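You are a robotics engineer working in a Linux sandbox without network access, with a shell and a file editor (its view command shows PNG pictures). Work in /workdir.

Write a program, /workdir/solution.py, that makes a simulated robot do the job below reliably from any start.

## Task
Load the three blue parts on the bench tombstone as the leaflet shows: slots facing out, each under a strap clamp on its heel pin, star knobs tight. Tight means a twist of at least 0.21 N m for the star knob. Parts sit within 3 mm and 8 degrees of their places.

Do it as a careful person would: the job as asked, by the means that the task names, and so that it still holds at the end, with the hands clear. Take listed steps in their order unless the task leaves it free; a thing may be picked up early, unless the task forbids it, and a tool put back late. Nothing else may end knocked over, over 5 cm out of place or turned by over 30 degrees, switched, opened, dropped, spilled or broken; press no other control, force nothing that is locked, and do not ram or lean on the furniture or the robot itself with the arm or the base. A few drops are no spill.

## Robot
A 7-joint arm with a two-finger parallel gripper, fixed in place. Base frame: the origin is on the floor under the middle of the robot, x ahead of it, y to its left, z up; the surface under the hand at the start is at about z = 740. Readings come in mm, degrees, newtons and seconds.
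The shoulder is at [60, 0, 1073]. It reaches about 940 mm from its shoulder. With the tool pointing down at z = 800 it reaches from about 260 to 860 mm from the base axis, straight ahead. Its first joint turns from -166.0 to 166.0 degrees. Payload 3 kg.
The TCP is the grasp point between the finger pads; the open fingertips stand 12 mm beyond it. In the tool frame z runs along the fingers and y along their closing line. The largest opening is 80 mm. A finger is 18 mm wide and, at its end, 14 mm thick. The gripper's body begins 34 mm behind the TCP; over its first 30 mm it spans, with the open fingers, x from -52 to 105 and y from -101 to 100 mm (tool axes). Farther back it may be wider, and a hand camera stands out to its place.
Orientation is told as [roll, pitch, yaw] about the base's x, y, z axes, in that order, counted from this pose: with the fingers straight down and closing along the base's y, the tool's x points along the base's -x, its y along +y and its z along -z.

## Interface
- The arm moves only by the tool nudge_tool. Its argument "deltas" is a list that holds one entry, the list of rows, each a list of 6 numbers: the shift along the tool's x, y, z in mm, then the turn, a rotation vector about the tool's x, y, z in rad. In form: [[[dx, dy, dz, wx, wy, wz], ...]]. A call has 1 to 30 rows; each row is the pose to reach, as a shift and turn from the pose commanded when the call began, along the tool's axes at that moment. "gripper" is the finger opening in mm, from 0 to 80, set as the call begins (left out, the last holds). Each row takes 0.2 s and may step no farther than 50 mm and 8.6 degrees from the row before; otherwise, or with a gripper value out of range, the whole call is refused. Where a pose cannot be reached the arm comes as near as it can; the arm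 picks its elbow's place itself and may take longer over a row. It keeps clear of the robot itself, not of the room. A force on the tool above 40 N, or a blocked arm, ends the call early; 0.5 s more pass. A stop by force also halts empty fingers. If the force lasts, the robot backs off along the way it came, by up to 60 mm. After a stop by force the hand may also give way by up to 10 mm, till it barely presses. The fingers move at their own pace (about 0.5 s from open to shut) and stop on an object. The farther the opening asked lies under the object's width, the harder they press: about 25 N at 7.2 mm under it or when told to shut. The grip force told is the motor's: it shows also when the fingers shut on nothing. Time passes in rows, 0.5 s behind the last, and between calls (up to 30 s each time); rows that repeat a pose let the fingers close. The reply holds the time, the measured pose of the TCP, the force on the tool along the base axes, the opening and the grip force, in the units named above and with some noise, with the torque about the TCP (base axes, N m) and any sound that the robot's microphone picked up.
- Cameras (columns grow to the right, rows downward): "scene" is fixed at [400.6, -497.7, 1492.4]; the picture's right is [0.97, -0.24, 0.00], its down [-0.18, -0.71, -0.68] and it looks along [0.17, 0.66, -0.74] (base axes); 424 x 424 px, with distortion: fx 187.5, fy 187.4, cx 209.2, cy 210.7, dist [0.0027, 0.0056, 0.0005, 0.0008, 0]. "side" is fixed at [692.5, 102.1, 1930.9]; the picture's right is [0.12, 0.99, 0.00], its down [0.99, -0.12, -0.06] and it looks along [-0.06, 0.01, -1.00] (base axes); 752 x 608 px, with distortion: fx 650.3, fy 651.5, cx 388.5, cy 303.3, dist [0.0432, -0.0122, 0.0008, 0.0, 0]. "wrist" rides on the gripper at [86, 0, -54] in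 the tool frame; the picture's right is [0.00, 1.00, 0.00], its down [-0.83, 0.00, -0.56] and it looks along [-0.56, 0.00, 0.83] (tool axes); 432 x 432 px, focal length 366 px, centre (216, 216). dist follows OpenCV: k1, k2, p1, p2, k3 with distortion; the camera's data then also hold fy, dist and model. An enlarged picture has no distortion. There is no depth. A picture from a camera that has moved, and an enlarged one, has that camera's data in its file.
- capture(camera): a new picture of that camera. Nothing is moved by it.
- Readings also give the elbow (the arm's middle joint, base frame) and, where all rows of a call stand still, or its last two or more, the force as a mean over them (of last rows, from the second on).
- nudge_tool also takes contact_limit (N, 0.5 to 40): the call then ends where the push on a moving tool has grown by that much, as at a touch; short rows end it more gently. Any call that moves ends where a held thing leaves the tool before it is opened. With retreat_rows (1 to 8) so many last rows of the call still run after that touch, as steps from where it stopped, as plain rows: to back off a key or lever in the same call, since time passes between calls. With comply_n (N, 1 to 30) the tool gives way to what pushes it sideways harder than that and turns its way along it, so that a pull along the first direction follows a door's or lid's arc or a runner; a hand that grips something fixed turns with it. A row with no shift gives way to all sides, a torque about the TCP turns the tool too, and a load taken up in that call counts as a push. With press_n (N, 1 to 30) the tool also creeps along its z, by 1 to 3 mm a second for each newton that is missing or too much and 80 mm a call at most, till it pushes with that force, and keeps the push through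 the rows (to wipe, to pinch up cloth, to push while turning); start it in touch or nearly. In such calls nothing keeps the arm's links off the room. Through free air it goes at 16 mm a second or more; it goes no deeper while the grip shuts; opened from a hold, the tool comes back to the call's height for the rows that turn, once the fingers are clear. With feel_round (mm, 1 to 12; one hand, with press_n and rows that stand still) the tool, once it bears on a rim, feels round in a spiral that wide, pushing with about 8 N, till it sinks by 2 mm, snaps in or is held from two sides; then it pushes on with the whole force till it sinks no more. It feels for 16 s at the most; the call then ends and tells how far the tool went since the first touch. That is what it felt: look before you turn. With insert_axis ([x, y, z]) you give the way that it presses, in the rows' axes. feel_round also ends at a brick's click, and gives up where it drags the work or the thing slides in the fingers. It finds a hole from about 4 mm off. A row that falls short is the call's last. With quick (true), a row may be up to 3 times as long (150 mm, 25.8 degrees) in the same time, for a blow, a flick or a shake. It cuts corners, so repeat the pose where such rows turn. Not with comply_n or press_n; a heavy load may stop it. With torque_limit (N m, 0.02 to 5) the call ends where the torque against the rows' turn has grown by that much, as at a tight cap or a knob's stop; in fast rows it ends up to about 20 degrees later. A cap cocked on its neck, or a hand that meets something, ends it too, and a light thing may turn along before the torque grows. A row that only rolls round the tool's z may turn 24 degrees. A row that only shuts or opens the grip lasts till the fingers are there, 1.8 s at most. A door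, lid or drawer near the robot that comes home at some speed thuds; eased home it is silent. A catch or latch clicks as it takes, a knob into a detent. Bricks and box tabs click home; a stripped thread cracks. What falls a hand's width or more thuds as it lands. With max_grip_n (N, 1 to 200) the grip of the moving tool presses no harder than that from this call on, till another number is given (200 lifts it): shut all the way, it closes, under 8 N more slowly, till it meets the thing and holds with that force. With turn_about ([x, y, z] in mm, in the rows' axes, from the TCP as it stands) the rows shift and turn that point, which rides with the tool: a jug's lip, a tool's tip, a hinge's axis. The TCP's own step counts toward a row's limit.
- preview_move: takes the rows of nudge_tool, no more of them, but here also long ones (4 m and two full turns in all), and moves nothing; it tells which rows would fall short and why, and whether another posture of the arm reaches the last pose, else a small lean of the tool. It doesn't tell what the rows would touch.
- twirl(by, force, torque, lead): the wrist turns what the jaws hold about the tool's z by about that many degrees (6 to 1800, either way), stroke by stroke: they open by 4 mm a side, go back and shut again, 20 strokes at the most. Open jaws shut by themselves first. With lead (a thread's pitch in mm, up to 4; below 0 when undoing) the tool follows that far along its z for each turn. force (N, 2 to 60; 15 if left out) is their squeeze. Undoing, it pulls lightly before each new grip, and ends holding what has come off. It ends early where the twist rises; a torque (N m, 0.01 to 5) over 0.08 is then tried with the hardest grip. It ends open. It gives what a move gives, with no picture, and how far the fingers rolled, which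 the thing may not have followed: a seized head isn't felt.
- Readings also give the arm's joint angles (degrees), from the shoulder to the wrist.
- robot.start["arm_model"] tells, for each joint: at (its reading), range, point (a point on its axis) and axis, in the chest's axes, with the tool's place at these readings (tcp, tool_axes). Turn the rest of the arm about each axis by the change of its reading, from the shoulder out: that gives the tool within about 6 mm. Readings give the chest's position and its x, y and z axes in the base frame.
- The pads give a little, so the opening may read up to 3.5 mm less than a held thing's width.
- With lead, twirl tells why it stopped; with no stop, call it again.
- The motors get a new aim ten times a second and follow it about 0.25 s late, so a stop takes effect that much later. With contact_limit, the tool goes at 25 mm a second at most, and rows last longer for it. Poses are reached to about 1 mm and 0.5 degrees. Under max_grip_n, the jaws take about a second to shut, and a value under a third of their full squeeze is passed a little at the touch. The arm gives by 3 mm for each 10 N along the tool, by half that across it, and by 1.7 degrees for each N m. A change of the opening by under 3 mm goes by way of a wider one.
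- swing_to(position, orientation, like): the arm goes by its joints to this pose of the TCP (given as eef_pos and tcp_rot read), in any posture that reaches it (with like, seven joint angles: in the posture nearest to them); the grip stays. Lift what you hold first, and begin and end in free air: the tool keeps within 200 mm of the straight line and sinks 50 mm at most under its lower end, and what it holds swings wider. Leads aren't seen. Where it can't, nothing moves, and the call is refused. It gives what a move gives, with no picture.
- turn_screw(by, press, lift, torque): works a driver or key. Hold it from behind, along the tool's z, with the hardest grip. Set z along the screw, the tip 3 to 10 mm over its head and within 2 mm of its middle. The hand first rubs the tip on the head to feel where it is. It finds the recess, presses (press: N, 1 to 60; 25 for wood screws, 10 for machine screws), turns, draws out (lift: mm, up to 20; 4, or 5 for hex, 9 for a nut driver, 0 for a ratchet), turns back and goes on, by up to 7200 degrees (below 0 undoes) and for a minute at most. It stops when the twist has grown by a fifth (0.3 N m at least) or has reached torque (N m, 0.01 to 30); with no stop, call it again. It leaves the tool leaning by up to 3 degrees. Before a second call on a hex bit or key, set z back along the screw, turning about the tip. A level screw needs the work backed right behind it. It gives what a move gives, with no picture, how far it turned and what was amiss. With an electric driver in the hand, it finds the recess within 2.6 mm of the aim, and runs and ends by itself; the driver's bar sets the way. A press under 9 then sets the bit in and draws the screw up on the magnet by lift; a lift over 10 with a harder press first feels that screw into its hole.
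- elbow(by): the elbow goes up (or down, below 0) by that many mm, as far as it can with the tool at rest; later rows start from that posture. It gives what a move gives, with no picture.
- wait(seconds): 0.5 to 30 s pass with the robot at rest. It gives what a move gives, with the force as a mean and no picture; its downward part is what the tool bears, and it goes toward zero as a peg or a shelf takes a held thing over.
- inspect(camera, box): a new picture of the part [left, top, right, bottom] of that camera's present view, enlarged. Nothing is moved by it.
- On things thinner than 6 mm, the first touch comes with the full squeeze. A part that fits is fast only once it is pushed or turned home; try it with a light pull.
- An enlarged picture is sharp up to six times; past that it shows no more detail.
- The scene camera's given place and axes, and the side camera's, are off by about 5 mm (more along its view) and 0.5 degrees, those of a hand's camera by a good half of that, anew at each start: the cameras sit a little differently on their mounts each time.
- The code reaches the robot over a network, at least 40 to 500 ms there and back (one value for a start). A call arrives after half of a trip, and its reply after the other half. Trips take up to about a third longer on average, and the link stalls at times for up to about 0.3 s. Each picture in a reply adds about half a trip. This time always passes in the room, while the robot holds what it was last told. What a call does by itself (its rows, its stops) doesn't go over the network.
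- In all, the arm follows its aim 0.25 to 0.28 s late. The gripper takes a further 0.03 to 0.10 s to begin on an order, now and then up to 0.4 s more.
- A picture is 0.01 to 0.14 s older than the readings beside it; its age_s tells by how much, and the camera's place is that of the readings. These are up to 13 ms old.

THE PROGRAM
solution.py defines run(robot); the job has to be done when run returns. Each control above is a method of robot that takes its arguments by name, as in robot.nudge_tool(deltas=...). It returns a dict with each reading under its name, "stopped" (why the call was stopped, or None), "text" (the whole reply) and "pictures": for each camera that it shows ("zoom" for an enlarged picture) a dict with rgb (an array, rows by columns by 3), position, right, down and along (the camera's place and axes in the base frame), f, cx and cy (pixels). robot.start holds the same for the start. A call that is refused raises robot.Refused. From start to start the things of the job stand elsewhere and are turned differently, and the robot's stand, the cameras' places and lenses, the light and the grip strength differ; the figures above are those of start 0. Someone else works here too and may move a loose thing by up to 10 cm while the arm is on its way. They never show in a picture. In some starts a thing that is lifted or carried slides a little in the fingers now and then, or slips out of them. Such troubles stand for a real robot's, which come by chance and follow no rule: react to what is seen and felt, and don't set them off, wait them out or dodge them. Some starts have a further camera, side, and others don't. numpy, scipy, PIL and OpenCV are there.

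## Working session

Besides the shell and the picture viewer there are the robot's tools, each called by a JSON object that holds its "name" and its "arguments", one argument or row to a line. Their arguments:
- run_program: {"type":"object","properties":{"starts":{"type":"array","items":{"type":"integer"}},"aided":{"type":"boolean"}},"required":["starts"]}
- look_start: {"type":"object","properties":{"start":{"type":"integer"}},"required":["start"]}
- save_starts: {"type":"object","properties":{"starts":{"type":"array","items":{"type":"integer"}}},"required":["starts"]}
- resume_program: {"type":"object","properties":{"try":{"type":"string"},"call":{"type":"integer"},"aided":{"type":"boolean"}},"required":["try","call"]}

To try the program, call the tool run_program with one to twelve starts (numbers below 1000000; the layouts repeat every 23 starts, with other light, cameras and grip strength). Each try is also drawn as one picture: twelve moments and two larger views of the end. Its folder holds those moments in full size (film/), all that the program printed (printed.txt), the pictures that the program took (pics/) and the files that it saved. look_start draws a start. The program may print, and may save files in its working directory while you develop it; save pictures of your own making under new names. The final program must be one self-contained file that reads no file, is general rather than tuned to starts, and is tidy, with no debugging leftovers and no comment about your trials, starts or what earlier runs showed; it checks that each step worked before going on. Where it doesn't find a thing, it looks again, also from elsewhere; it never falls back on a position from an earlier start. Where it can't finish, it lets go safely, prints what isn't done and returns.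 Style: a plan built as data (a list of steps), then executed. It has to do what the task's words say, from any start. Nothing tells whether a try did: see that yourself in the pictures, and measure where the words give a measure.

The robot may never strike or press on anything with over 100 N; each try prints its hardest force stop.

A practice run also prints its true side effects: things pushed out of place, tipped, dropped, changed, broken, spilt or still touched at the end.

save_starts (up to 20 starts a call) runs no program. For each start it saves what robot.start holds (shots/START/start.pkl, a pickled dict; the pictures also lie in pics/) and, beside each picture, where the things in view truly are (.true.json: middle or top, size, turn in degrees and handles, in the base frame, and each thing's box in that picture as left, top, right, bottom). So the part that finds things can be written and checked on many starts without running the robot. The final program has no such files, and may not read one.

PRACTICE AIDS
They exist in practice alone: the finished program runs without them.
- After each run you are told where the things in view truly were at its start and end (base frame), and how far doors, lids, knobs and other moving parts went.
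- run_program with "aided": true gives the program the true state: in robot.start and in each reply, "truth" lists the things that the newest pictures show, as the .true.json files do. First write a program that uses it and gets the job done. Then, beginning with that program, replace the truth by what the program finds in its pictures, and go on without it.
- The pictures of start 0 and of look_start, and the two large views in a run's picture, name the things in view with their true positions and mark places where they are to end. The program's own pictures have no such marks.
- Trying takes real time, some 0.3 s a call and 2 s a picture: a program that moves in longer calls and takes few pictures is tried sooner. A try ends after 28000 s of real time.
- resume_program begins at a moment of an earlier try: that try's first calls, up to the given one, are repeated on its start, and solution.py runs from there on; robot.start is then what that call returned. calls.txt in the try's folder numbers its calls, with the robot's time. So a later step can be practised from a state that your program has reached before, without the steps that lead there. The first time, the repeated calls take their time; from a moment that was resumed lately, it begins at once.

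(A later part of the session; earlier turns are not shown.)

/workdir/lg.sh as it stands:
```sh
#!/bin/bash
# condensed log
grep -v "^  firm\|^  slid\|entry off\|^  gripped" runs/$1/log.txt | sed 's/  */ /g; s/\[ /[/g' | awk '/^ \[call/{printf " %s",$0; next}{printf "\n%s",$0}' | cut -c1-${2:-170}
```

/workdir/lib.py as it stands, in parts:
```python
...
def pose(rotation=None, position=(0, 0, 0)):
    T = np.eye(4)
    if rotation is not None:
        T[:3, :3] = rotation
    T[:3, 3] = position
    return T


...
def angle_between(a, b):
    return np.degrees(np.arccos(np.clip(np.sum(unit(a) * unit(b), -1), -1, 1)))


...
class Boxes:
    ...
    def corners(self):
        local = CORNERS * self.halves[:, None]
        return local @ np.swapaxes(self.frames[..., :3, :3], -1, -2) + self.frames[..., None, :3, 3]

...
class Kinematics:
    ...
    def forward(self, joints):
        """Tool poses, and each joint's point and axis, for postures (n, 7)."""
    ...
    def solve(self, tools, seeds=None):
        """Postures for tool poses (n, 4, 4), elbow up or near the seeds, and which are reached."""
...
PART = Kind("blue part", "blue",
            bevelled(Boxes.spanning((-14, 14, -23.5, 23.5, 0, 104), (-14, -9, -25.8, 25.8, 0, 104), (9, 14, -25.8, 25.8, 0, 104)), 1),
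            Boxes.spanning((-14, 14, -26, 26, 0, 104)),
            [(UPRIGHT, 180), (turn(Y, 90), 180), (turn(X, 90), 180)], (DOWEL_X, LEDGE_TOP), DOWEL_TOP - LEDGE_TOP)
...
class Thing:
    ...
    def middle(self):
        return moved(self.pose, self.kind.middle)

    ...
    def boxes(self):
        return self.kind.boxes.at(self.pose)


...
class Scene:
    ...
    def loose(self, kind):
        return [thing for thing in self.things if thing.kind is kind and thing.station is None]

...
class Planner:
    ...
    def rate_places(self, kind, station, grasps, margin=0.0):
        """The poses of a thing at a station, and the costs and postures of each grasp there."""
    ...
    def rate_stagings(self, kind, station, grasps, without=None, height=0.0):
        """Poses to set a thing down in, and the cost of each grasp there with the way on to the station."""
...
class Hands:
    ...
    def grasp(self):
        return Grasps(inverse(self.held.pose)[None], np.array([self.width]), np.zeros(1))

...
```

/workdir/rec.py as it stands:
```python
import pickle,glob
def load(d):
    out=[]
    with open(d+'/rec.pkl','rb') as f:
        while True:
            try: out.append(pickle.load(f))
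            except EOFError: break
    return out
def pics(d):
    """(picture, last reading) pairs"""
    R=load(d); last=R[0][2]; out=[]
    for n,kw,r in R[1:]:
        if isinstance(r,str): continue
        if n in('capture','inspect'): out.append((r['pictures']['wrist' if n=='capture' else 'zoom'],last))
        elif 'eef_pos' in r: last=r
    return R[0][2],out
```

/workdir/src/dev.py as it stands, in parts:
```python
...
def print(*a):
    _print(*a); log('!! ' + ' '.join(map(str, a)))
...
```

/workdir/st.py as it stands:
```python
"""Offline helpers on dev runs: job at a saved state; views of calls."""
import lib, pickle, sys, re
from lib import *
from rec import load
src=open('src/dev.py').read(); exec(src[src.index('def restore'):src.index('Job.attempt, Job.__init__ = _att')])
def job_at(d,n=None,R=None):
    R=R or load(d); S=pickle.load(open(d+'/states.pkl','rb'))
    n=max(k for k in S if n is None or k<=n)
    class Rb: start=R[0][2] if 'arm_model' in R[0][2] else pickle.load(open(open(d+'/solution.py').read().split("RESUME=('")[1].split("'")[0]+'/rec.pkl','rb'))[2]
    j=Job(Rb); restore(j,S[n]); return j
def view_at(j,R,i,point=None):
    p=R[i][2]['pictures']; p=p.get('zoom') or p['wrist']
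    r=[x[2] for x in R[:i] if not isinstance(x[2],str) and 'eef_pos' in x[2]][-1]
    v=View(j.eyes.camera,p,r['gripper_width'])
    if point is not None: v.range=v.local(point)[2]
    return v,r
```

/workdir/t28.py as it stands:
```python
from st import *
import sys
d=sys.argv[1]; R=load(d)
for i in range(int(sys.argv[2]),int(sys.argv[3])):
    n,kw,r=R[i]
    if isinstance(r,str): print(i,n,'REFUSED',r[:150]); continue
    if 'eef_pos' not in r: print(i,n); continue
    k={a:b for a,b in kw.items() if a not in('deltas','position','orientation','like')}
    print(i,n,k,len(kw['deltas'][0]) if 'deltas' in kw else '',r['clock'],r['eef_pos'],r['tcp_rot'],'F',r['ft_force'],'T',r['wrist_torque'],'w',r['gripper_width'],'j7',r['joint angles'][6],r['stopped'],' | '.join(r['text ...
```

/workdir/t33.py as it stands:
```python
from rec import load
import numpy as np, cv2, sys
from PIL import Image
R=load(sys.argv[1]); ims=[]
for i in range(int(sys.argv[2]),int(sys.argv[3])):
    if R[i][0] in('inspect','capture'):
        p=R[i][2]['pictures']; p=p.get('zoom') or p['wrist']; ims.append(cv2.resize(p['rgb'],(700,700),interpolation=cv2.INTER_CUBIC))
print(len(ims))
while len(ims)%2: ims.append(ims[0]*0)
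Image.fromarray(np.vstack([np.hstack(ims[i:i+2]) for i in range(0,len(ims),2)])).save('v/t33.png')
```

{"name": "run_program", "arguments": {
  "starts": [2,4,5,6,8,9,10,11]
}}

```text
start 2: the program ran to its end; ended at 1298 s after 481 calls; force stops 0; side effects: none; picture: runs/025_start2/film.png
truly, at the start (base frame, mm): blue part middle [726.0, -373.0, 792.0], turned 159.0 degrees; heel pin middle [481.0, -161.0, 757.0], turned 31.0 degrees; strap clamp middle [199.0, -617.0, 748.0], turned -85.0 degrees; blue part middle [732.0, -177.0, 792.0], turned -44.0 degrees; heel pin middle [424.0, -718.0, 757.0], turned 101.0 degrees; strap clamp middle [175.0, -497.0, 748.0], turned 52.0 degrees; blue part middle [775.0, -235.0, 792.0], turned 122.0 degrees; heel pin middle [663.0, -355.0, 757.0], turned 97.0 degrees; strap clamp middle [338.0, -619.0, 748.0], turned -145.0 degrees; star knob middle [249.0, -677.0, 750.0], turned -38.0 degrees; star knob middle [463.0, -609.0, 750.0], turned -69.0 degrees; star knob middle [614.0, -420.0, 750.0], turned 38.0 degrees
truly, at the end (base frame, mm): blue part middle [464.0, -365.0, 850.0], turned -135.0 degrees; heel pin middle [570.0, -344.0, 889.0], turned 18.0 degrees; strap clamp middle [549.0, -323.0, 910.0], turned -135.0 degrees; blue part middle [591.0, -237.0, 850.0], turned -135.0 degrees; heel pin middle [634.0, -280.0, 889.0], turned -66.0 degrees; strap clamp middle [486.0, -386.0, 910.0], turned -135.0 degrees; blue part middle [527.0, -301.0, 850.0], turned -135.0 degrees; heel pin middle [506.0, -408.0, 889.0], turned 100.0 degrees; strap clamp middle [613.0, -260.0, 910.0], turned -135.0 degrees; star knob middle [612.0, -259.0, 928.0], turned -23.0 degrees; star knob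 middle [549.0, -322.0, 928.0], turned 35.0 degrees; star knob middle [485.0, -386.0, 928.0], turned 97.0 degrees
load blue part at the middle station: something is in the way
The tombstone is loaded and the knobs are tight.

start 4: the program ran to its end; ended at 386 s after 206 calls; force stops 0; side effects: none; picture: runs/025_start4/film.png
truly, at the start (base frame, mm): blue part middle [753.0, 539.0, 766.0], turned 80.0 degrees; heel pin middle [744.0, -93.0, 757.0], turned -112.0 degrees; strap clamp middle [534.0, 151.0, 748.0], turned -25.0 degrees; blue part middle [514.0, 238.0, 792.0], turned -55.0 degrees; heel pin middle [773.0, -284.0, 757.0], turned 163.0 degrees; strap clamp middle [496.0, 21.0, 748.0], turned 147.0 degrees; blue part middle [828.0, 369.0, 792.0], turned 33.0 degrees; heel pin middle [814.0, 61.0, 757.0], turned 30.0 degrees; strap clamp middle [495.0, -316.0, 748.0], turned -26.0 degrees; star knob middle [814.0, -189.0, 750.0], turned 120.0 degrees; star knob middle [795.0, 1.0, 750.0], turned 51.0 degrees; star knob middle [705.0, -160.0, 750.0], turned 52.0 degrees
truly, at the end (base frame, mm): blue part middle [786.0, 613.0, 766.0], turned 17.0 degrees; heel pin middle [744.0, -93.0, 757.0], turned -112.0 degrees; strap clamp middle [534.0, 151.0, 748.0], turned -25.0 degrees; blue part middle [635.0, 110.0, 850.0], turned -90.0 degrees; heel pin middle [773.0, -284.0, 757.0], turned 163.0 degrees; strap clamp middle [496.0, 21.0, 748.0], turned 147.0 degrees; blue part middle [636.0, 200.0, 850.0], turned -90.0 degrees; heel pin middle [814.0, 61.0, 757.0], turned 30.0 degrees; strap clamp middle [495.0, -316.0, 748.0], turned -26.0 degrees; star knob middle [814.0, -189.0, 750.0], turned 120.0 degrees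; star knob middle [795.0, 1.0, 750.0], turned 51.0 degrees; star knob middle [705.0, -160.0, 750.0], turned 52.0 degrees
load blue part at the right station: the blue part is not where it was
load blue part at the right station: the blue part cannot be reached
load blue part at the right station: the blue part cannot be reached
load blue part at the right station: the blue part cannot be reached
load blue part at the right station: the blue part cannot be reached
load blue part at the right station: the blue part cannot be reached
load blue part at the right station: the blue part cannot be reached
load blue part at the right station: the blue part cannot be reached
load blue part at the right station: the blue part cannot be reached
load blue part at the right station: the blue part cannot be reached
load blue part at the right station: the blue part cannot be reached
load blue part at the right station: the blue part cannot be reached
Not done: load blue part at the right station; inspect blue part; clear; load heel pin at the middle station; load heel pin at the left station; load heel pin at the right station; inspect heel pin; load strap clamp at the middle station; load strap clamp at the left station; load strap clamp at the right station; inspect strap clamp; load star knob at the middle station; tighten star knob at the middle station; load star knob at the left station; tighten star knob at the left station; load star knob at the right station; tighten star knob at the right station; inspect star knob

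start 5: the program ran to its end; ended at 1596 s after 535 calls; force stops 0; side effects: none; picture: runs/025_start5/film.png
truly, at the start (base frame, mm): blue part middle [504.0, 333.0, 792.0], turned -63.0 degrees; heel pin middle [628.0, -245.0, 757.0], turned 104.0 degrees; strap clamp middle [709.0, -472.0, 748.0], turned -24.0 degrees; blue part middle [534.0, 122.0, 792.0], turned -47.0 degrees; heel pin middle [692.0, -138.0, 757.0], turned -175.0 degrees; strap clamp middle [658.0, -298.0, 748.0], turned 105.0 degrees; blue part middle [582.0, 300.0, 792.0], turned -179.0 degrees; heel pin middle [735.0, -275.0, 757.0], turned -7.0 degrees; strap clamp middle [790.0, -75.0, 748.0], turned 163.0 degrees; star knob middle [407.0, -170.0, 750.0], turned -55.0 degrees; star knob middle [627.0, -425.0, 750.0], turned -12.0 degrees; star knob middle [772.0, -164.0, 750.0], turned -6.0 degrees
truly, at the end (base frame, mm): blue part middle [636.0, 60.0, 850.0], turned -90.0 degrees; heel pin middle [696.0, 60.0, 889.0], turned 22.0 degrees; strap clamp middle [667.0, 150.0, 910.0], turned -91.0 degrees; blue part middle [636.0, -30.0, 850.0], turned -89.0 degrees; heel pin middle [696.0, -30.0, 889.0], turned -95.0 degrees; strap clamp middle [668.0, 60.0, 910.0], turned -90.0 degrees; blue part middle [635.0, 150.0, 850.0], turned -90.0 degrees; heel pin middle [696.0, 150.0, 889.0], turned -101.0 degrees; strap clamp middle [667.0, -30.0, 910.0], turned -91.0 degrees; star knob middle [666.0, 150.0, 928.0], turned 69.0 degrees; star knob middle [666.0, 60.0, 928.0], turned 130.0 degrees; star knob middle [666.0, -30.0, 928.0], turned -107.0 degrees
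load blue part at the middle station: no place to set the blue part down as it is held
load blue part at the middle station: no place to set the blue part down as it is held
load blue part at the middle station: no place to set the blue part down as it is held
load blue part at the middle station: no place to set the blue part down as it is held
load blue part at the middle station: no place to set the blue part down as it is held
load blue part at the middle station: no place to set the blue part down as it is held
load blue part at the middle station: the blue part did not come up well
The tombstone is loaded and the knobs are tight.

start 6: the program ran to its end; ended at 1588 s after 536 calls; force stops 0; side effects: none; picture: runs/025_start6/film.png
truly, at the start (base frame, mm): blue part middle [867.0, 374.0, 754.0], turned 108.0 degrees; heel pin middle [513.0, -359.0, 757.0], turned 166.0 degrees; strap clamp middle [634.0, -337.0, 748.0], turned -161.0 degrees; blue part middle [686.0, 445.0, 754.0], turned -1.0 degrees; heel pin middle [813.0, -264.0, 757.0], turned 69.0 degrees; strap clamp middle [523.0, -263.0, 748.0], turned 143.0 degrees; blue part middle [813.0, 61.0, 792.0], turned 168.0 degrees; heel pin middle [585.0, -422.0, 757.0], turned -179.0 degrees; strap clamp middle [421.0, -322.0, 748.0], turned -132.0 degrees; star knob middle [634.0, -530.0, 750.0], turned -27.0 degrees; star knob middle [759.0, -334.0, 750.0], turned -43.0 degrees; star knob middle [719.0, -422.0, 750.0], turned 51.0 degrees
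truly, at the end (base frame, mm): blue part middle [635.0, -80.0, 850.0], turned 90.0 degrees; heel pin middle [696.0, 100.0, 889.0], turned 80.0 degrees; strap clamp middle [667.0, 100.0, 910.0], turned -90.0 degrees; blue part middle [635.0, 100.0, 850.0], turned -90.0 degrees; heel pin middle [696.0, -80.0, 889.0], turned -150.0 degrees; strap clamp middle [668.0, -80.0, 910.0], turned -90.0 degrees; blue part middle [635.0, 10.0, 850.0], turned -90.0 degrees; heel pin middle [696.0, 10.0, 889.0], turned -126.0 degrees; strap clamp middle [667.0, 10.0, 910.0], turned -90.0 degrees; star knob middle [666.0, 10.0, 928.0], turned 76.0 degrees; star knob middle [666.0, -80.0, 928.0], turned 14.0 degrees; star knob middle [666.0, 100.0, 928.0], turned 137.0 degrees
load blue part at the left station: the arm was stopped on its way (the held thing left the tool; the commanded pose is now the measured one)
load strap clamp at the middle station: the strap clamp is not where it was
The tombstone is loaded and the knobs are tight.

start 8: the program ran to its end; ended at 1658 s after 559 calls; force stops 0; side effects: none; picture: runs/025_start8/film.png
truly, at the start (base frame, mm): blue part middle [727.0, -120.0, 792.0], turned 38.0 degrees; heel pin middle [795.0, -344.0, 757.0], turned -93.0 degrees; strap clamp middle [541.0, -584.0, 748.0], turned 57.0 degrees; blue part middle [862.0, -37.0, 792.0], turned -71.0 degrees; heel pin middle [580.0, -552.0, 757.0], turned -65.0 degrees; strap clamp middle [359.0, -582.0, 748.0], turned 38.0 degrees; blue part middle [730.0, -7.0, 792.0], turned -48.0 degrees; heel pin middle [749.0, -370.0, 757.0], turned 53.0 degrees; strap clamp middle [358.0, -464.0, 748.0], turned 175.0 degrees; star knob middle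 [682.0, -458.0, 750.0], turned 94.0 degrees; star knob middle [322.0, -718.0, 750.0], turned 101.0 degrees; star knob middle [336.0, -347.0, 750.0], turned -76.0 degrees
truly, at the end (base frame, mm): blue part middle [598.0, -300.0, 850.0], turned -135.0 degrees; heel pin middle [641.0, -343.0, 889.0], turned -6.0 degrees; strap clamp middle [620.0, -322.0, 910.0], turned -135.0 degrees; blue part middle [662.0, -237.0, 850.0], turned -135.0 degrees; heel pin middle [704.0, -280.0, 889.0], turned -121.0 degrees; strap clamp middle [556.0, -386.0, 910.0], turned -135.0 degrees; blue part middle [534.0, -364.0, 850.0], turned -135.0 degrees; heel pin middle [577.0, -407.0, 889.0], turned -72.0 degrees; strap clamp middle [684.0, -260.0, 910.0], turned -135.0 degrees; star knob middle [556.0, -386.0, 928.0], turned -36.0 degrees; star knob middle [620.0, -322.0, 928.0], turned 86.0 degrees; star knob middle [683.0, -259.0, 928.0], turned 143.0 degrees
load strap clamp at the middle station: the strap clamp did not come up well
load star knob at the left station: the arm was stopped on its way (the held thing left the tool; the commanded pose is now the measured one)
The tombstone is loaded and the knobs are tight.

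start 9: the program ran to its end; ended at 1414 s after 444 calls; force stops 0; side effects: none; picture: runs/025_start9/film.png
truly, at the start (base frame, mm): blue part middle [776.0, 348.0, 792.0], turned 127.0 degrees; heel pin middle [750.0, -520.0, 757.0], turned -50.0 degrees; strap clamp middle [470.0, -236.0, 748.0], turned 34.0 degrees; blue part middle [481.0, 98.0, 792.0], turned -155.0 degrees; heel pin middle [626.0, -255.0, 757.0], turned -108.0 degrees; strap clamp middle [481.0, -529.0, 748.0], turned -27.0 degrees; blue part middle [558.0, 279.0, 804.0], turned -49.0 degrees; heel pin middle [795.0, 142.0, 757.0], turned 31.0 degrees; strap clamp middle [539.0, -330.0, 748.0], turned 95.0 degrees; star knob middle [734.0, -211.0, 750.0], turned 139.0 degrees; star knob middle [730.0, -97.0, 750.0], turned -127.0 degrees; star knob middle [674.0, -317.0, 750.0], turned -67.0 degrees
truly, at the end (base frame, mm): blue part middle [586.0, -80.0, 850.0], turned -90.0 degrees; heel pin middle [646.0, -80.0, 889.0], turned 155.0 degrees; strap clamp middle [617.0, 101.0, 910.0], turned -90.0 degrees; blue part middle [586.0, 10.0, 850.0], turned -90.0 degrees; heel pin middle [646.0, 100.0, 889.0], turned -17.0 degrees; strap clamp middle [616.0, 10.0, 910.0], turned -90.0 degrees; blue part middle [586.0, 100.0, 850.0], turned -90.0 degrees; heel pin middle [646.0, 10.0, 889.0], turned -34.0 degrees; strap clamp middle [618.0, -80.0, 910.0], turned -90.0 degrees; star knob middle [616.0, 100.0, 928.0], turned 70.0 degrees; star knob middle [616.0, -80.0, 928.0], turned 128.0 degrees; star knob middle [616.0, 10.0, 928.0], turned 11.0 degrees
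The tombstone is loaded and the knobs are tight.

start 10: the program ran to its end; ended at 1927 s after 624 calls; force stops 1, the hardest at 40 N; side effects: none; picture: runs/025_start10/film.png
truly, at the start (base frame, mm): blue part middle [556.0, 488.0, 792.0], turned 27.0 degrees; heel pin middle [721.0, -169.0, 757.0], turned -30.0 degrees; strap clamp middle [544.0, 92.0, 748.0], turned -170.0 degrees; blue part middle [789.0, 277.0, 792.0], turned 52.0 degrees; heel pin middle [419.0, -197.0, 757.0], turned 93.0 degrees; strap clamp middle [676.0, -271.0, 748.0], turned -61.0 degrees; blue part middle [863.0, 333.0, 766.0], turned 162.0 degrees; heel pin middle [729.0, -84.0, 757.0], turned -113.0 degrees; strap clamp middle [646.0, -437.0, 748.0], turned 95.0 degrees; star knob middle [814.0, 77.0, 750.0], turned 137.0 degrees; star knob middle [841.0, -285.0, 750.0], turned 56.0 degrees; star knob middle [810.0, -58.0, 750.0], turned 43.0 degrees
truly, at the end (base frame, mm): blue part middle [636.0, 110.0, 850.0], turned -90.0 degrees; heel pin middle [696.0, 200.0, 889.0], turned 62.0 degrees; strap clamp middle [666.0, 20.0, 910.0], turned -90.0 degrees; blue part middle [635.0, 200.0, 850.0], turned -90.0 degrees; heel pin middle [696.0, 110.0, 889.0], turned -20.0 degrees; strap clamp middle [667.0, 200.0, 910.0], turned -90.0 degrees; blue part middle [636.0, 20.0, 850.0], turned 90.0 degrees; heel pin middle [696.0, 20.0, 889.0], turned -38.0 degrees; strap clamp middle [667.0, 110.0, 910.0], turned -90.0 degrees; star knob middle [666.0, 20.0, 928.0], turned -164.0 degrees; star knob middle [666.0, 200.0, 928.0], turned -164.0 degrees; star knob middle [666.0, 110.0, 928.0], turned -42.0 degrees
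clear: the strap clamp is not where it was
load strap clamp at the right station: the strap clamp is not seen in the hand
load strap clamp at the right station: the strap clamp is not seen in the hand
load strap clamp at the right station: the strap clamp is not seen in the hand
load star knob at the middle station: the star knob did not come up well
The tombstone is loaded and the knobs are tight.

start 11: the program ran to its end; ended at 1446 s after 464 calls; force stops 0; side effects: none; picture: runs/025_start11/film.png
truly, at the start (base frame, mm): blue part middle [612.0, 301.0, 804.0], turned 99.0 degrees; heel pin middle [423.0, -238.0, 757.0], turned -179.0 degrees; strap clamp middle [477.0, -539.0, 748.0], turned -51.0 degrees; blue part middle [783.0, 192.0, 792.0], turned -107.0 degrees; heel pin middle [734.0, -22.0, 757.0], turned -71.0 degrees; strap clamp middle [532.0, -416.0, 748.0], turned -109.0 degrees; blue part middle [736.0, 375.0, 754.0], turned 4.0 degrees; heel pin middle [812.0, 24.0, 757.0], turned 1.0 degrees; strap clamp middle [734.0, -382.0, 748.0], turned 7.0 degrees; star knob middle [611.0, -232.0, 750.0], turned -127.0 degrees; star knob middle [398.0, -143.0, 750.0], turned 171.0 degrees; star knob middle [496.0, -178.0, 750.0], turned 98.0 degrees
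truly, at the end (base frame, mm): blue part middle [585.0, -40.0, 850.0], turned -91.0 degrees; heel pin middle [646.0, -40.0, 889.0], turned 176.0 degrees; strap clamp middle [616.0, 49.0, 910.0], turned -90.0 degrees; blue part middle [586.0, 50.0, 850.0], turned -90.0 degrees; heel pin middle [646.0, -130.0, 889.0], turned -80.0 degrees; strap clamp middle [617.0, -130.0, 910.0], turned -91.0 degrees; blue part middle [586.0, -130.0, 850.0], turned 90.0 degrees; heel pin middle [646.0, 50.0, 889.0], turned 100.0 degrees; strap clamp middle [617.0, -41.0, 910.0], turned -90.0 degrees; star knob middle [616.0, -40.0, 928.0], turned -47.0 degrees; star knob middle [616.0, -130.0, 928.0], turned 137.0 degrees; star knob middle [616.0, 50.0, 928.0], turned -106.0 degrees
load star knob at the middle station: the star knob is not where it was
The tombstone is loaded and the knobs are tight.
```

```bash
cd /workdir
cat v/d3.txt | cut -c1-200; ./lg.sh 025_start4 190 | head -40; cat runs/025_start4/calls.txt | sed -n 70,100p | cut -c1-150
```

```text
103 L12 l pin rest 2 [-154. -539.] r692 44s ok [0>0 t0>0] [45>45 t90>0] [0>0 t90>90] [45>45 t90>0]
129 L12 l pin rest 2 [ -83. -515.] r723 103s ok [0>0 t0>0] [0>0 t90>90] [45>45 t90>0] [0>0 t90>90] [45>45 t90>0]
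139 L10 l pin rest 1 [ 111. -209.] r708 81s ok [0>0 t0>0] [30>35 t180>115] [38>52 t90>0]
155 L2 l pin rest 1 [116. 140.] r722 16s ok [23>43 t180>115] [30>60 t90>0]
157 L0 l pin rest 1 [ 205. -323.] r823 16s ok [30>35 t180>115] [38>52 t90>0]
161 L22 l pin rest 1 [-135.  -90.] r425 18s ok [30>35 t180>115] [30>60 t90>0]
165 L13 l pin rest 1 [204. -21.] r745 46s ok [0>0 t0>0] [0>0 t180>180] [30>35 t180>115] [30>60 t90>0]

survey (0 s)  [call 0]
bench [650.1 110.2 740.2] -0.0 share 0.88 leaflet 0.62
survey part [514 238 792] 0 | part [828 370 792] 0 | part [753 539 766] 90 | pin [814 62 757] 0 | pin [743 -93 757] 0 | pin [773 -284 757] 0 | lamp [534 152 748] 0 | lamp [496 22 748] 0 | la
load blue part at the middle station (37 s)  [call 28]
 blue part at [514. 238. 792.] cost 0.6 lean 8 grasp [0. 0. 86.]
 confirm 0.93 [-0.6 -0.2 0. ] 0.3
 left -0.0 early 0.0 off [0. -0.1 -0. ] force [-0.5, 0.4, 0.0]
load blue part at the left station (115 s)  [call 51]
 blue part at [828. 369.1 792. ] cost 4.1 lean 23 grasp [0. 0. 86.]
 confirm 0.91 [0.5 0.4 -0. ] -1.0
 staging at [410. 330. 740.]
load blue part at the left station (160 s)  [call 73]
 blue part at [409.1 329.9 792. ] cost 0.6 lean 8 grasp [0. 0. 86.]
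 confirm 0.92 [-0.2 -0.5 0. ] -0.8
 left -0.2 early 0.0 off [0.2 0.1 -0.2] force [-0.3, -0.7, 0.1]
load blue part at the right station (214 s)  [call 97]
 blue part at [753.1 539.1 765.8] cost 8.3 lean 30 grasp [0. 8.7 91. ]
 confirm 0.00 [0. 0. 0.] -0.0
!! load blue part at the right station: the blue part is not where it was
load blue part at the right station (238 s)  [call 108]
load blue part at the right station (241 s)  [call 110]
!! load blue part at the right station: the blue part cannot be reached
load blue part at the right station (250 s)  [call 116]
load blue part at the right station (255 s)  [call 118]
!! load blue part at the right station: the blue part cannot be reached
load blue part at the right station (264 s)  [call 124]
load blue part at the right station (267 s)  [call 126]
!! load blue part at the right station: the blue part cannot be reached
load blue part at the right station (278 s)  [call 133]
load blue part at the right station (282 s)  [call 135]
!! load blue part at the right station: the blue part cannot be reached
load blue part at the right station (289 s)  [call 141]
load blue part at the right station (293 s)  [call 143]
!! load blue part at the right station: the blue part cannot be reached
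load blue part at the right station (303 s)  [call 150]
load blue part at the right station (307 s)  [call 152]
!! load blue part at the right station: the blue part cannot be reached
load blue part at the right station (314 s)  [call 158]
load blue part at the right station (318 s)  [call 160]
70 154.1 s swing_to
71 157.3 s nudge_tool
72 158.7 s nudge_tool
73 160.2 s nudge_tool
74 164.2 s swing_to
75 164.4 s inspect
76 167.8 s swing_to
77 167.9 s inspect
78 171.4 s swing_to
79 171.6 s inspect
80 174.4 s nudge_tool
81 177.6 s swing_to
82 180.7 s swing_to
83 181.9 s nudge_tool
84 182.1 s inspect
85 183.1 s swing_to
86 187.0 s nudge_tool
87 188.5 s nudge_tool
88 191.0 s nudge_tool
89 194.9 s swing_to
90 198.7 s swing_to
91 198.8 s capture
92 199.8 s nudge_tool
93 205.7 s nudge_tool
94 206.6 s swing_to
95 211.7 s nudge_tool
96 213.0 s nudge_tool
97 214.5 s nudge_tool
98 216.4 s swing_to
99 220.3 s swing_to
100 220.4 s inspect
```

View /workdir/runs/025_start4/film.png

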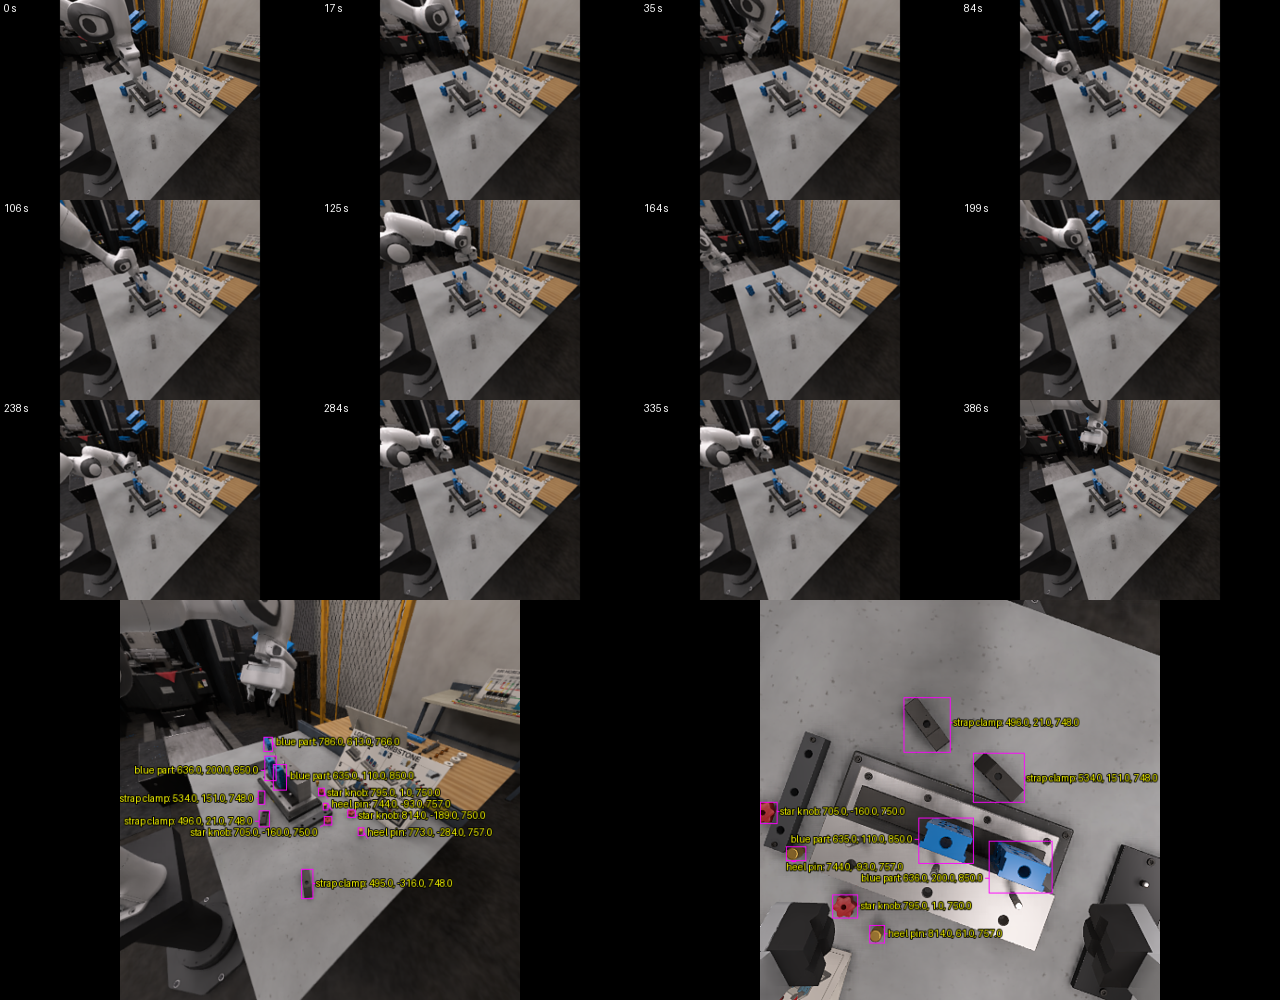

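```bash
cd /workdir && export OMP_NUM_THREADS=1 OPENBLAS_NUM_THREADS=1 && cat > t35.py <<'E'
from st import *
j=job_at('runs/025_start4',200); th=j.scene.loose(PART)[0]; K=j.arm.kinematics
print(th.middle.round(1),th.pose[:3,:3].round(2),K.shoulder)
c=th.boxes.corners()[0]; print(np.c_[c,np.linalg.norm(c-K.shoulder,axis=1)].round())
g=np.random.default_rng(0); q=g.uniform(K.low,K.high,(200000,7)); q[:,3]=K.low[3]; q[:,2]=0; q[:,4]=0
d=np.linalg.norm(K.forward(q)[0][:,:3,3]-K.shoulder,axis=1); print(d.max(),q[d.argmax()].round(),K.low,K.high)
for e in (20,24,27,30,33): q[:,3]=e; print(e,np.linalg.norm(K.forward(q[:20000])[0][:,:3,3]-K.shoulder,axis=1).max())
print(j.arm.robot.start['arm_model']['range'])
E
python3 t35.py; for n in 5 10; do echo == $n; ./lg.sh 025_start$n 170 | grep -B7 -A3 "^!!" | grep -v "^survey" | head -75; done
```

```text
[786.  613.2 765.8] [[ 0.98 -0.   -0.18]
 [-0.18  0.   -0.98]
 [ 0.    1.    0.  ]] [  60.    0. 1073.]
[[ 782.  667.  740. 1038.]
 [ 763.  565.  740.  961.]
 [ 782.  667.  792. 1022.]
 [ 763.  565.  792.  944.]
 [ 809.  662.  740. 1054.]
 [ 790.  560.  740.  978.]
 [ 809.  662.  792. 1039.]
 [ 790.  560.  792.  962.]]
942.043117046926 [-103.  -53.    0.   36.    0.    7. -168.] [-160.  -95. -160.   36. -160.  -29. -205.] [160.  95. 160. 170. 160. 175. 115.]
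20 943.1329635005188
24 944.1633703783668
27 944.3661762657656
30 944.0801969599476
33 943.3055481357663
[[-164.0, 164.0], [-99.0, 99.0], [-164.0, 164.0], [6.0, 174.0], [-164.0, 164.0], [-33.0, 179.0], [-209.0, 119.0]]
== 5

bench [650.2 60.1 740.4] 0.1 share 0.91 leaflet 0.62
load blue part at the middle station (40 s)  [call 28]
 blue part at [504. 333. 792.] cost 0.6 lean 8 grasp [0. 0. 18.]
 confirm 0.91 [-0.3 -0.1 0. ] 0.0
!! load blue part at the middle station: no place to set the blue part down as it is held
load blue part at the middle station (104 s)  [call 46]
load blue part at the middle station (108 s)  [call 48]
!! load blue part at the middle station: no place to set the blue part down as it is held
load blue part at the middle station (108 s)  [call 48]
load blue part at the middle station (111 s)  [call 50]
!! load blue part at the middle station: no place to set the blue part down as it is held
load blue part at the middle station (111 s)  [call 50]
load blue part at the middle station (114 s)  [call 52]
!! load blue part at the middle station: no place to set the blue part down as it is held
load blue part at the middle station (114 s)  [call 52]
load blue part at the middle station (117 s)  [call 54]
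!! load blue part at the middle station: no place to set the blue part down as it is held
load blue part at the middle station (117 s)  [call 54]
load blue part at the middle station (119 s)  [call 56]
!! load blue part at the middle station: no place to set the blue part down as it is held
load blue part at the middle station (119 s)  [call 56]
load blue part at the middle station (121 s)  [call 58]
load blue part at the middle station (134 s)  [call 62]
 blue part at [636. 60.1 850.2] cost 1.4 lean 9 grasp [0. 0. 18.]
 confirm 0.90 [-0.3 -0.1 0. ] -0.1
!! load blue part at the middle station: the blue part did not come up well
load blue part at the middle station (168 s)  [call 77]
--
 strap clamp 0.0 0.70 [0.6 -0.2 -0.3] -0.3
 strap clamp 90.0 0.66 [0. -0.1 -0.5] -1.5
 strap clamp -90.0 0.67 [0. -0.1 -0.6] -0.5
 star knob 0.0 0.82 [-0.2 -0.2 -8.1] 10.0
 star knob 90.0 0.87 [-0.1 -0. -8.3] 8.8
 star knob -90.0 0.85 [-0.4 -0.1 -8. ] 12.3
withdraw (1589 s)  [call 532]
!! The tombstone is loaded and the knobs are tight.
== 10
 blue part 0.0 0.81 [-0. 0.2 -0.6] 0.3
 blue part 90.0 0.82 [-0. 0.2 -0.8] 0.1
 blue part -90.0 0.80 [0.1 0.1 -0.7] 0.0
clear (401 s)  [call 153]
 clearing strap clamp
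 dragging strap clamp by [-19. 16. 0.]
 confirm 0.15 [-1.7 11.2 0. ] -5.9
!! clear: the strap clamp is not where it was
clear (436 s)  [call 164]
clear (440 s)  [call 166]
 clearing strap clamp
--
 left -0.5 early 0.0 off [0.6 0. -0.5] force [0.2, 1.2, 2.2]
load strap clamp at the right station (772 s)  [call 292]
 dragging strap clamp by [-16. 19. 0.]
 confirm 0.86 [0.2 0.3 -0. ] 0.1
load strap clamp at the right station (804 s)  [call 306]
 strap clamp at [510.1 203.2 748.2] cost 2.4 lean 0 grasp [30. 0. 14.5]
 confirm 0.96 [0.2 0.6 -0. ] 0.3
!! load strap clamp at the right station: the strap clamp is not seen in the hand
load strap clamp at the right station (838 s)  [call 321]
load strap clamp at the right station (842 s)  [call 323]
!! load strap clamp at the right station: the strap clamp is not seen in the hand
load strap clamp at the right station (843 s)  [call 325]
load strap clamp at the right station (846 s)  [call 327]
!! load strap clamp at the right station: the strap clamp is not seen in the hand
load strap clamp at the right station (848 s)  [call 329]
load strap clamp at the right station (851 s)  [call 331]
 staging at [451. -329. 751.]
--
load star knob at the middle station (947 s)  [call 371]
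 star knob at [809.8 -58. 750.5] cost 3.1 lean 8 grasp [0. 0. 15.5]
 confirm 0.97 [-0.5 0. 0. ] 0.5
 staging at [451. -330. 740.]
load star knob at the middle station (1008 s)  [call 390]
 star knob at [450.5 -330.4 750.5] cost 0.0 lean 0 grasp [0. 0. 15.5]
 confirm 0.95 [0.6 0.2 0. ] -0.7
!! load star knob at the middle station: the star knob did not come up well
load star knob at the middle station (1041 s)  [call 402]
 blue part 0.0 0.78 [-0.2 0.1 -1.3] 0.5
 blue part 90.0 0.81 [-0.1 0.1 -1.3] 0.2
--
 strap clamp 0.0 0.59 [0.2 0.1 -0.6] 0.1
 strap clamp 90.0 0.61 [-0.3 0.2 -0.8] 0.1
 strap clamp -90.0 0.69 [-0.7 0.2 -0.5] 0.3
 star knob 0.0 0.77 [-0.2 0.1 -8.2] 17.8
 star knob 90.0 0.83 [-0.3 0.1 -7.9] 15.9
 star knob -90.0 0.83 [-0.2 0.3 -8.2] 16.0
withdraw (1918 s)  [call 621]
!! The tombstone is loaded and the knobs are tight.
```

```bash
cd /workdir && export OMP_NUM_THREADS=1 OPENBLAS_NUM_THREADS=1 && echo == 5; sed -n 4,16p runs/025_start5/log.txt | cut -c1-200; sed -n 40,75p runs/025_start5/log.txt | cut -c1-160;  python3 t28.py runs/025_start5 70 82 | cut -c1-220; echo == 10; grep -n -A32 "510.1 203.2" runs/025_start10/log.txt | cut -c1-160; python3 - <<'E'
from rec import load
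R=load('runs/025_start10')
for i,(n,k,r) in enumerate(R):
    if isinstance(r,dict) and r.get('stopped') and '40' in str(r['stopped']) or isinstance(r,dict) and r.get('stopped') and 'changed by' not in r['stopped'] and n!='twirl': print(i,n,r['clock'],r['stopped'][:150],r['eef_pos'],r['ft_force'])
E
```

```text
== 5
survey part [582 300 792] 0 | part [534 122 792] 0 | part [504 333 792] 0 |  pin [ 628 -245  757] 0 |  pin [ 735 -275  757] 0 |  pin [ 692 -138  757] 0 | lamp [ 658 -298  748] 0 | lamp [ 709 -472  748
load blue part at the middle station (40 s)
   [call 28]
  blue part at [504. 333. 792.] cost 0.6 lean 8 grasp [ 0.  0. 18.]
  confirm 0.91 [-0.3 -0.1  0. ] 0.0
  gripped 51.8 off [-0.  -0.  -0.2]
  firm 0.55 [ 0.05 -0.08  0.01] [0.  0.  0.1]
  slid 0.93 [-5.28 -0.09  7.44] [0.1 0.9 0.2]
!! load blue part at the middle station: no place to set the blue part down as it is held
load blue part at the middle station (104 s)
   [call 46]
load blue part at the middle station (108 s)
   [call 48]
load blue part at the middle station (121 s)
   [call 58]
load blue part at the middle station (134 s)
   [call 62]
  blue part at [636.   60.1 850.2] cost 1.4 lean 9 grasp [ 0.  0. 18.]
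  confirm 0.90 [-0.3 -0.1  0. ] -0.1
  gripped 51.6 off [-0.5 -0.1 -0. ]
!! load blue part at the middle station: the blue part did not come up well
load blue part at the middle station (168 s)
   [call 77]
survey part [582 300 792] 0 | part [534 122 792] 0 |  pin [ 628 -244  757] 0 |  pin [ 735 -275  757] 0 |  pin [ 692 -138  757] 0 | lamp [ 658 -298  748] 0 | lam
survey part [582 300 792] 0 | part [534 122 792] 0 |  pin [ 628 -244  757] 0 |  pin [ 735 -275  757] 0 |  pin [ 692 -138  757] 0 | lamp [ 658 -298  748] 0 | lam
load blue part at the middle station (225 s)
   [call 112]
  blue part at [635.   60.2 850. ] cost 1.4 lean 7 grasp [0. 0. 9.]
  confirm 0.91 [-0.  -0.1  0. ] 0.2
  gripped 51.6 off [ 0.2 -0.1 -0. ]
  firm 0.95 [ 0.13  0.13 -0.01] [-0.  -0.   0.1]
  slid 0.95 [ 0.38  0.08 -0.27] [-0.1 -0.2  0.2]
  entry off [-0.  -0.3  0. ]
  left -0.4 early 0.0 off [-0.4 -0.1 -0.4] force [-0.5, 0.8, 0.7]
load blue part at the left station (287 s)
   [call 134]
  blue part at [582.1 299.9 792. ] cost 0.6 lean 8 grasp [ 0.  0. 18.]
  confirm 0.89 [-0.2  0.3  0. ] -0.0
  gripped 51.8 off [-0.   0.2 -0.5]
  firm 0.95 [ 0.41 -0.2   0.03] [ 0.2  0.2 -0.1]
  slid 0.93 [ 0.66 -0.17 -0.28] [ 0.4  0.2 -0.3]
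  entry off [-0.6  0.   0.1]
  left -0.3 early 0.0 off [ 0.  -0.1 -0.3] force [-0.3, -0.5, 0.3]
load blue part at the right station (342 s)
   [call 159]
  blue part at [534.  122.1 792. ] cost 2.0 lean 22 grasp [-1.5  0.  89.7]
  confirm 0.94 [-0.1 -0.3  0. ] -0.4
  gripped 51.6 off [0.2 0.  0.1]
  firm 0.95 [ 0.38  0.36 -0.02] [-0.1  0.1  0.1]
70 nudge_tool {'gripper': 62.0} 3 152.5 [511.0, 16.4, 1058.1] [-0.2, -7.9, 20.0] F [0.4, -0.1, 0.0] T [0.0, -0.01, 0.02] w 61.7 j7 -20.5 None chest axes: [[1.0, 0.0, 0.0], [0.0, 1.0, 0.0], [0.0, 0.0, 1.0]]
71 swing_to {}  157.2 [635.1, 59.8, 944.4] [-0.2, 8.5, -178.8] F [-0.5, 0.8, 0.8] T [-0.02, 0.05, -0.02] w 61.7 j7 -174.1 None 
72 nudge_tool {'contact_limit': 5.0} 2 158.6 [635.1, 59.7, 929.8] [-0.2, 8.5, -178.9] F [-0.4, 0.8, 1.1] T [-0.03, 0.03, -0.02] w 61.7 j7 -173.9 None 
73 inspect
74 swing_to {}  160.2 [635.2, 59.7, 930.0] [-0.2, 8.6, -178.9] F [0.9, -0.2, -0.3] T [0.04, -0.01, -0.02] w 61.7 j7 -173.9 None 
75 nudge_tool {'contact_limit': 5.0} 16 164.2 [634.7, 60.0, 884.2] [-0.2, 8.5, -178.9] F [-0.4, -0.5, 0.1] T [0.0, 0.03, 0.01] w 61.7 j7 -173.3 None 
76 nudge_tool {'gripper': 0.0} 3 165.9 [634.6, 60.0, 884.2] [-0.2, 8.6, -179.4] F [0.0, -0.8, 0.3] T [-0.03, -0.03, 0.0] w 51.6 j7 -172.8 None chest axes: [[1.0, 0.0, 0.0], [0.0, 1.0, 0.0], [0.0, 0.0, 1.0]]
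77 nudge_tool {} 11 168.4 [635.0, 59.2, 981.6] [-0.3, 8.8, -179.4] F [0.7, -0.5, 1.1] T [-0.01, -0.01, -0.03] w 0.0 j7 -173.6 stopped in row 9: the held thing left the tool; the commanded pose is now the measured one sto
78 nudge_tool {} 2 169.6 [635.0, 59.4, 980.3] [-0.2, 8.7, -179.4] F [0.7, 0.1, 0.3] T [0.01, 0.02, 0.03] w 0.0 j7 -173.6 None chest axes: [[1.0, 0.0, 0.0], [0.0, 1.0, 0.0], [0.0, 0.0, 1.0]]
79 nudge_tool {} 1 170.7 [635.0, 59.4, 980.3] [-0.2, 8.7, -179.4] F [-0.3, 0.2, -1.0] T [-0.02, -0.04, -0.01] w 0.0 j7 -173.6 None chest axes: [[1.0, 0.0, 0.0], [0.0, 1.0, 0.0], [0.0, 0.0, 1.0]]
80 swing_to {}  173.0 [721.6, 376.8, 1167.2] [0.2, 34.2, -160.1] F [-1.2, 0.5, -0.7] T [-0.02, 0.02, -0.01] w 0.0 j7 -163.3 None 
81 capture
== 10
128:  strap clamp at [510.1 203.2 748.2] cost 2.4 lean 0 grasp [30.   0.  14.5]
129-  confirm 0.96 [ 0.2  0.6 -0. ] 0.3
130-  gripped 25.9 off [ 0.3 -0.2 -0.3]
131-  firm 0.00 [0. 0. 0.] [ 0.  0. -0.]
132-  slid 0.00 [4.37 0.15 2.85] [ 0.   4.8 -0. ]
133-!! load strap clamp at the right station: the strap clamp is not seen in the hand
134-load strap clamp at the right station (838 s)
135-   [call 321]
136-load strap clamp at the right station (842 s)
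137-   [call 323]
138-  firm 0.00 [0. 0. 0.] [ 0.  0. -0.]
139-  slid 0.00 [0. 0. 0.] [ 0.  0. -0.]
140-!! load strap clamp at the right station: the strap clamp is not seen in the hand
141-load strap clamp at the right station (843 s)
142-   [call 325]
143-load strap clamp at the right station (846 s)
144-   [call 327]
145-  firm 0.00 [0. 0. 0.] [ 0.  0. -0.]
146-  slid 0.00 [0. 0. 0.] [ 0.  0. -0.]
147-!! load strap clamp at the right station: the strap clamp is not seen in the hand
148-load strap clamp at the right station (848 s)
149-   [call 329]
150-load strap clamp at the right station (851 s)
151-   [call 331]
152-  firm 0.32 [ 0.   -0.02 -0.  ] [-0. -0. -0.]
153-  slid 0.59 [ 3.84 -0.04  0.4 ] [-0.1 12.4 -0. ]
154-  firm 0.50 [ 0.03  0.   -0.01] [ 0.  -0.1  0. ]
155-  slid 0.52 [ 0.7   0.02 -0.45] [-0.   0.1 -0. ]
156-  staging at [ 451. -329.  751.]
157-load strap clamp at the right station (879 s)
158-   [call 342]
159-  strap clamp at [ 447.7 -336.5  747.6] cost 0.8 lean 0 grasp [ 2.   0.  14.5]
160-  confirm 0.78 [ 0.2  0.6 -0. ] -0.2
402 nudge_tool 1040.9 stopped in row 7: the held thing left the tool; the commanded pose is now the measured one [451.7, -330.8, 828.6] [0.9, -1.2, 0.4]
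493 nudge_tool 1377.0 stopped in row 1: the force on the tool passed its limit at 40 N (the readings are from after the stop); the commanded pose is now the measured one [451.3, -330.2, 754.2] [0.6, 0.0, 2.3]
```

```bash
cd /workdir && export OMP_NUM_THREADS=1 OPENBLAS_NUM_THREADS=1 && python3 t28.py runs/025_start10 486 497 | cut -c1-200; ./lg.sh 025_start10 130 | grep -A12 "call 4[78][0-9]" | head -30; cat > t36.py <<'E'
from st import *
j=job_at('runs/025_start5',48); g=j.hands.grasp(); P=j.planner
print(g.frames[0].round(3),g.widths)
p,c,q=P.rate_places(PART,0.,g,-1.5); print(c)
tools=p@g.frames[0]; print(angle_between(tools[:,:3,2],-Z),tools[:,:3,3])
print(P.rate_stagings(PART,0.,g)[1].min(), P.kinematics.solve(tools))
E
python3 t36.py; python3 t33.py runs/025_start10 318 338
```

```text
486 nudge_tool {'gripper': 0.0} 3 1357.1 [840.3, -284.8, 755.8] [0.0, 15.1, 161.2] F [0.2, -0.2, 0.2] T [0.0, 0.04, 0.0] w 30.7 j7 -180.6 None chest axes: [[1.0, 0.0, 0.0], [0.0, 1.0, 0.0], [0.0, 0.0,
487 nudge_tool {} 9 1359.9 [840.3, -284.5, 885.7] [0.0, 15.0, 161.2] F [0.1, -0.2, -0.2] T [0.02, -0.02, 0.04] w 30.7 j7 -180.1 None 
488 swing_to {}  1364.7 [450.9, -330.3, 885.9] [0.0, 15.1, 45.4] F [0.1, -0.1, 0.1] T [0.01, -0.01, 0.01] w 30.7 j7 -63.0 None 
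489 inspect
490 nudge_tool {'contact_limit': 5.0} 13 1371.2 [450.7, -330.4, 767.4] [0.0, 15.1, 44.9] F [0.9, -0.4, -0.6] T [0.02, 0.04, 0.03] w 30.7 j7 -53.2 None 
491 swing_to {}  1372.4 [450.8, -330.5, 764.1] [0.0, 15.1, 44.9] F [0.0, -0.2, 0.2] T [-0.02, 0.02, -0.01] w 30.7 j7 -52.9 None 
492 nudge_tool {'contact_limit': 5.0} 11 1375.6 [451.3, -330.7, 755.6] [0.0, 15.1, 44.9] F [-1.3, -0.6, 3.2] T [-0.05, 0.01, 0.02] w 30.7 j7 -52.3 None 
493 nudge_tool {'gripper': 38.7} 3 1377.0 [451.3, -330.2, 754.2] [0.1, 15.1, 44.9] F [0.6, 0.0, 2.3] T [-0.01, -0.06, 0.01] w 44.8 j7 -52.2 stopped in row 1: the force on the tool passed its limit at 
494 nudge_tool {} 9 1379.7 [450.0, -330.5, 884.1] [0.1, 15.1, 44.9] F [0.6, -1.2, -0.3] T [0.0, 0.02, -0.02] w 44.9 j7 -62.4 None stops so far: 1, the hardest at 40 N
495 swing_to {}  1384.0 [408.8, -402.3, 976.5] [-0.1, 4.4, 60.0] F [0.7, 0.0, -0.4] T [0.05, -0.02, -0.03] w 44.9 j7 -103.9 None 
496 inspect
load star knob at the left station (1327 s)  [call 475]
 star knob at [841. -284.8 750.5] cost 3.4 lean 15 grasp [0. 0. 15.5]
 confirm 0.90 [-0.8 0.2 0. ] -0.1
 staging at [451. -330. 740.]
load star knob at the left station (1380 s)  [call 494]
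 star knob at [450.8 -330.5 750.5] cost 0.0 lean 0 grasp [0. 0. 15.5]
 confirm 0.96 [0.2 -0.7 0. ] -0.3
 left -0.7 early 0.0 off [0.3 0.1 -0.7] force [0.5, 0.2, 0.7]
 pulled 0.0 from 940.5 [0.6, -1.1, -0.6] stopped in row 10: the force on the tool changed by as much as was asked; the commanded p
tighten star knob at the left station (1444 s)  [call 521]
 twirl [666.1 200.3 938.9] 1517.8 [53.1 29.5 -39. 105.5 23.7 53. 118.7] None 1150.0
 twirl [665.7 200.2 935.7] 1591.2 [24.1 24.1 -6.3 106.5 3.1 49.5 49.9] the twist at the wrist rose to the torque asked for 891.0
 twists [0.18, 0.22, 0.13, 0.17, 0.1, 0.09, 0.37, 0.42] grip 28.9 j7 17.0
[[ 9.930e-01  3.000e-03  1.140e-01  4.900e+00]
 [-4.000e-03  1.000e+00  2.000e-03 -3.300e-02]
 [-1.140e-01 -2.000e-03  9.930e-01  9.808e+00]
 [ 0.000e+00  0.000e+00  0.000e+00  1.000e+00]] [51.8]
[[inf]
 [inf]]
[173.44180267   6.55819733] [[640.44610372  60.05903927 808.15950245]
 [640.44603556  60.12469096 892.5429013 ]]
inf (array([[ 6.80029815e+01,  8.00355007e+01, -4.41874686e+01,
         1.45974220e+02,  1.06671715e+01, -2.90000000e+01,
         6.03754909e+01],
       [ 6.03004085e+00,  1.82489348e+01, -3.16868477e-02,
         1.25115049e+02, -1.56383887e+00,  3.01352128e+01,
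        -1.72947540e+02]]), array([False,  True]))
5
```

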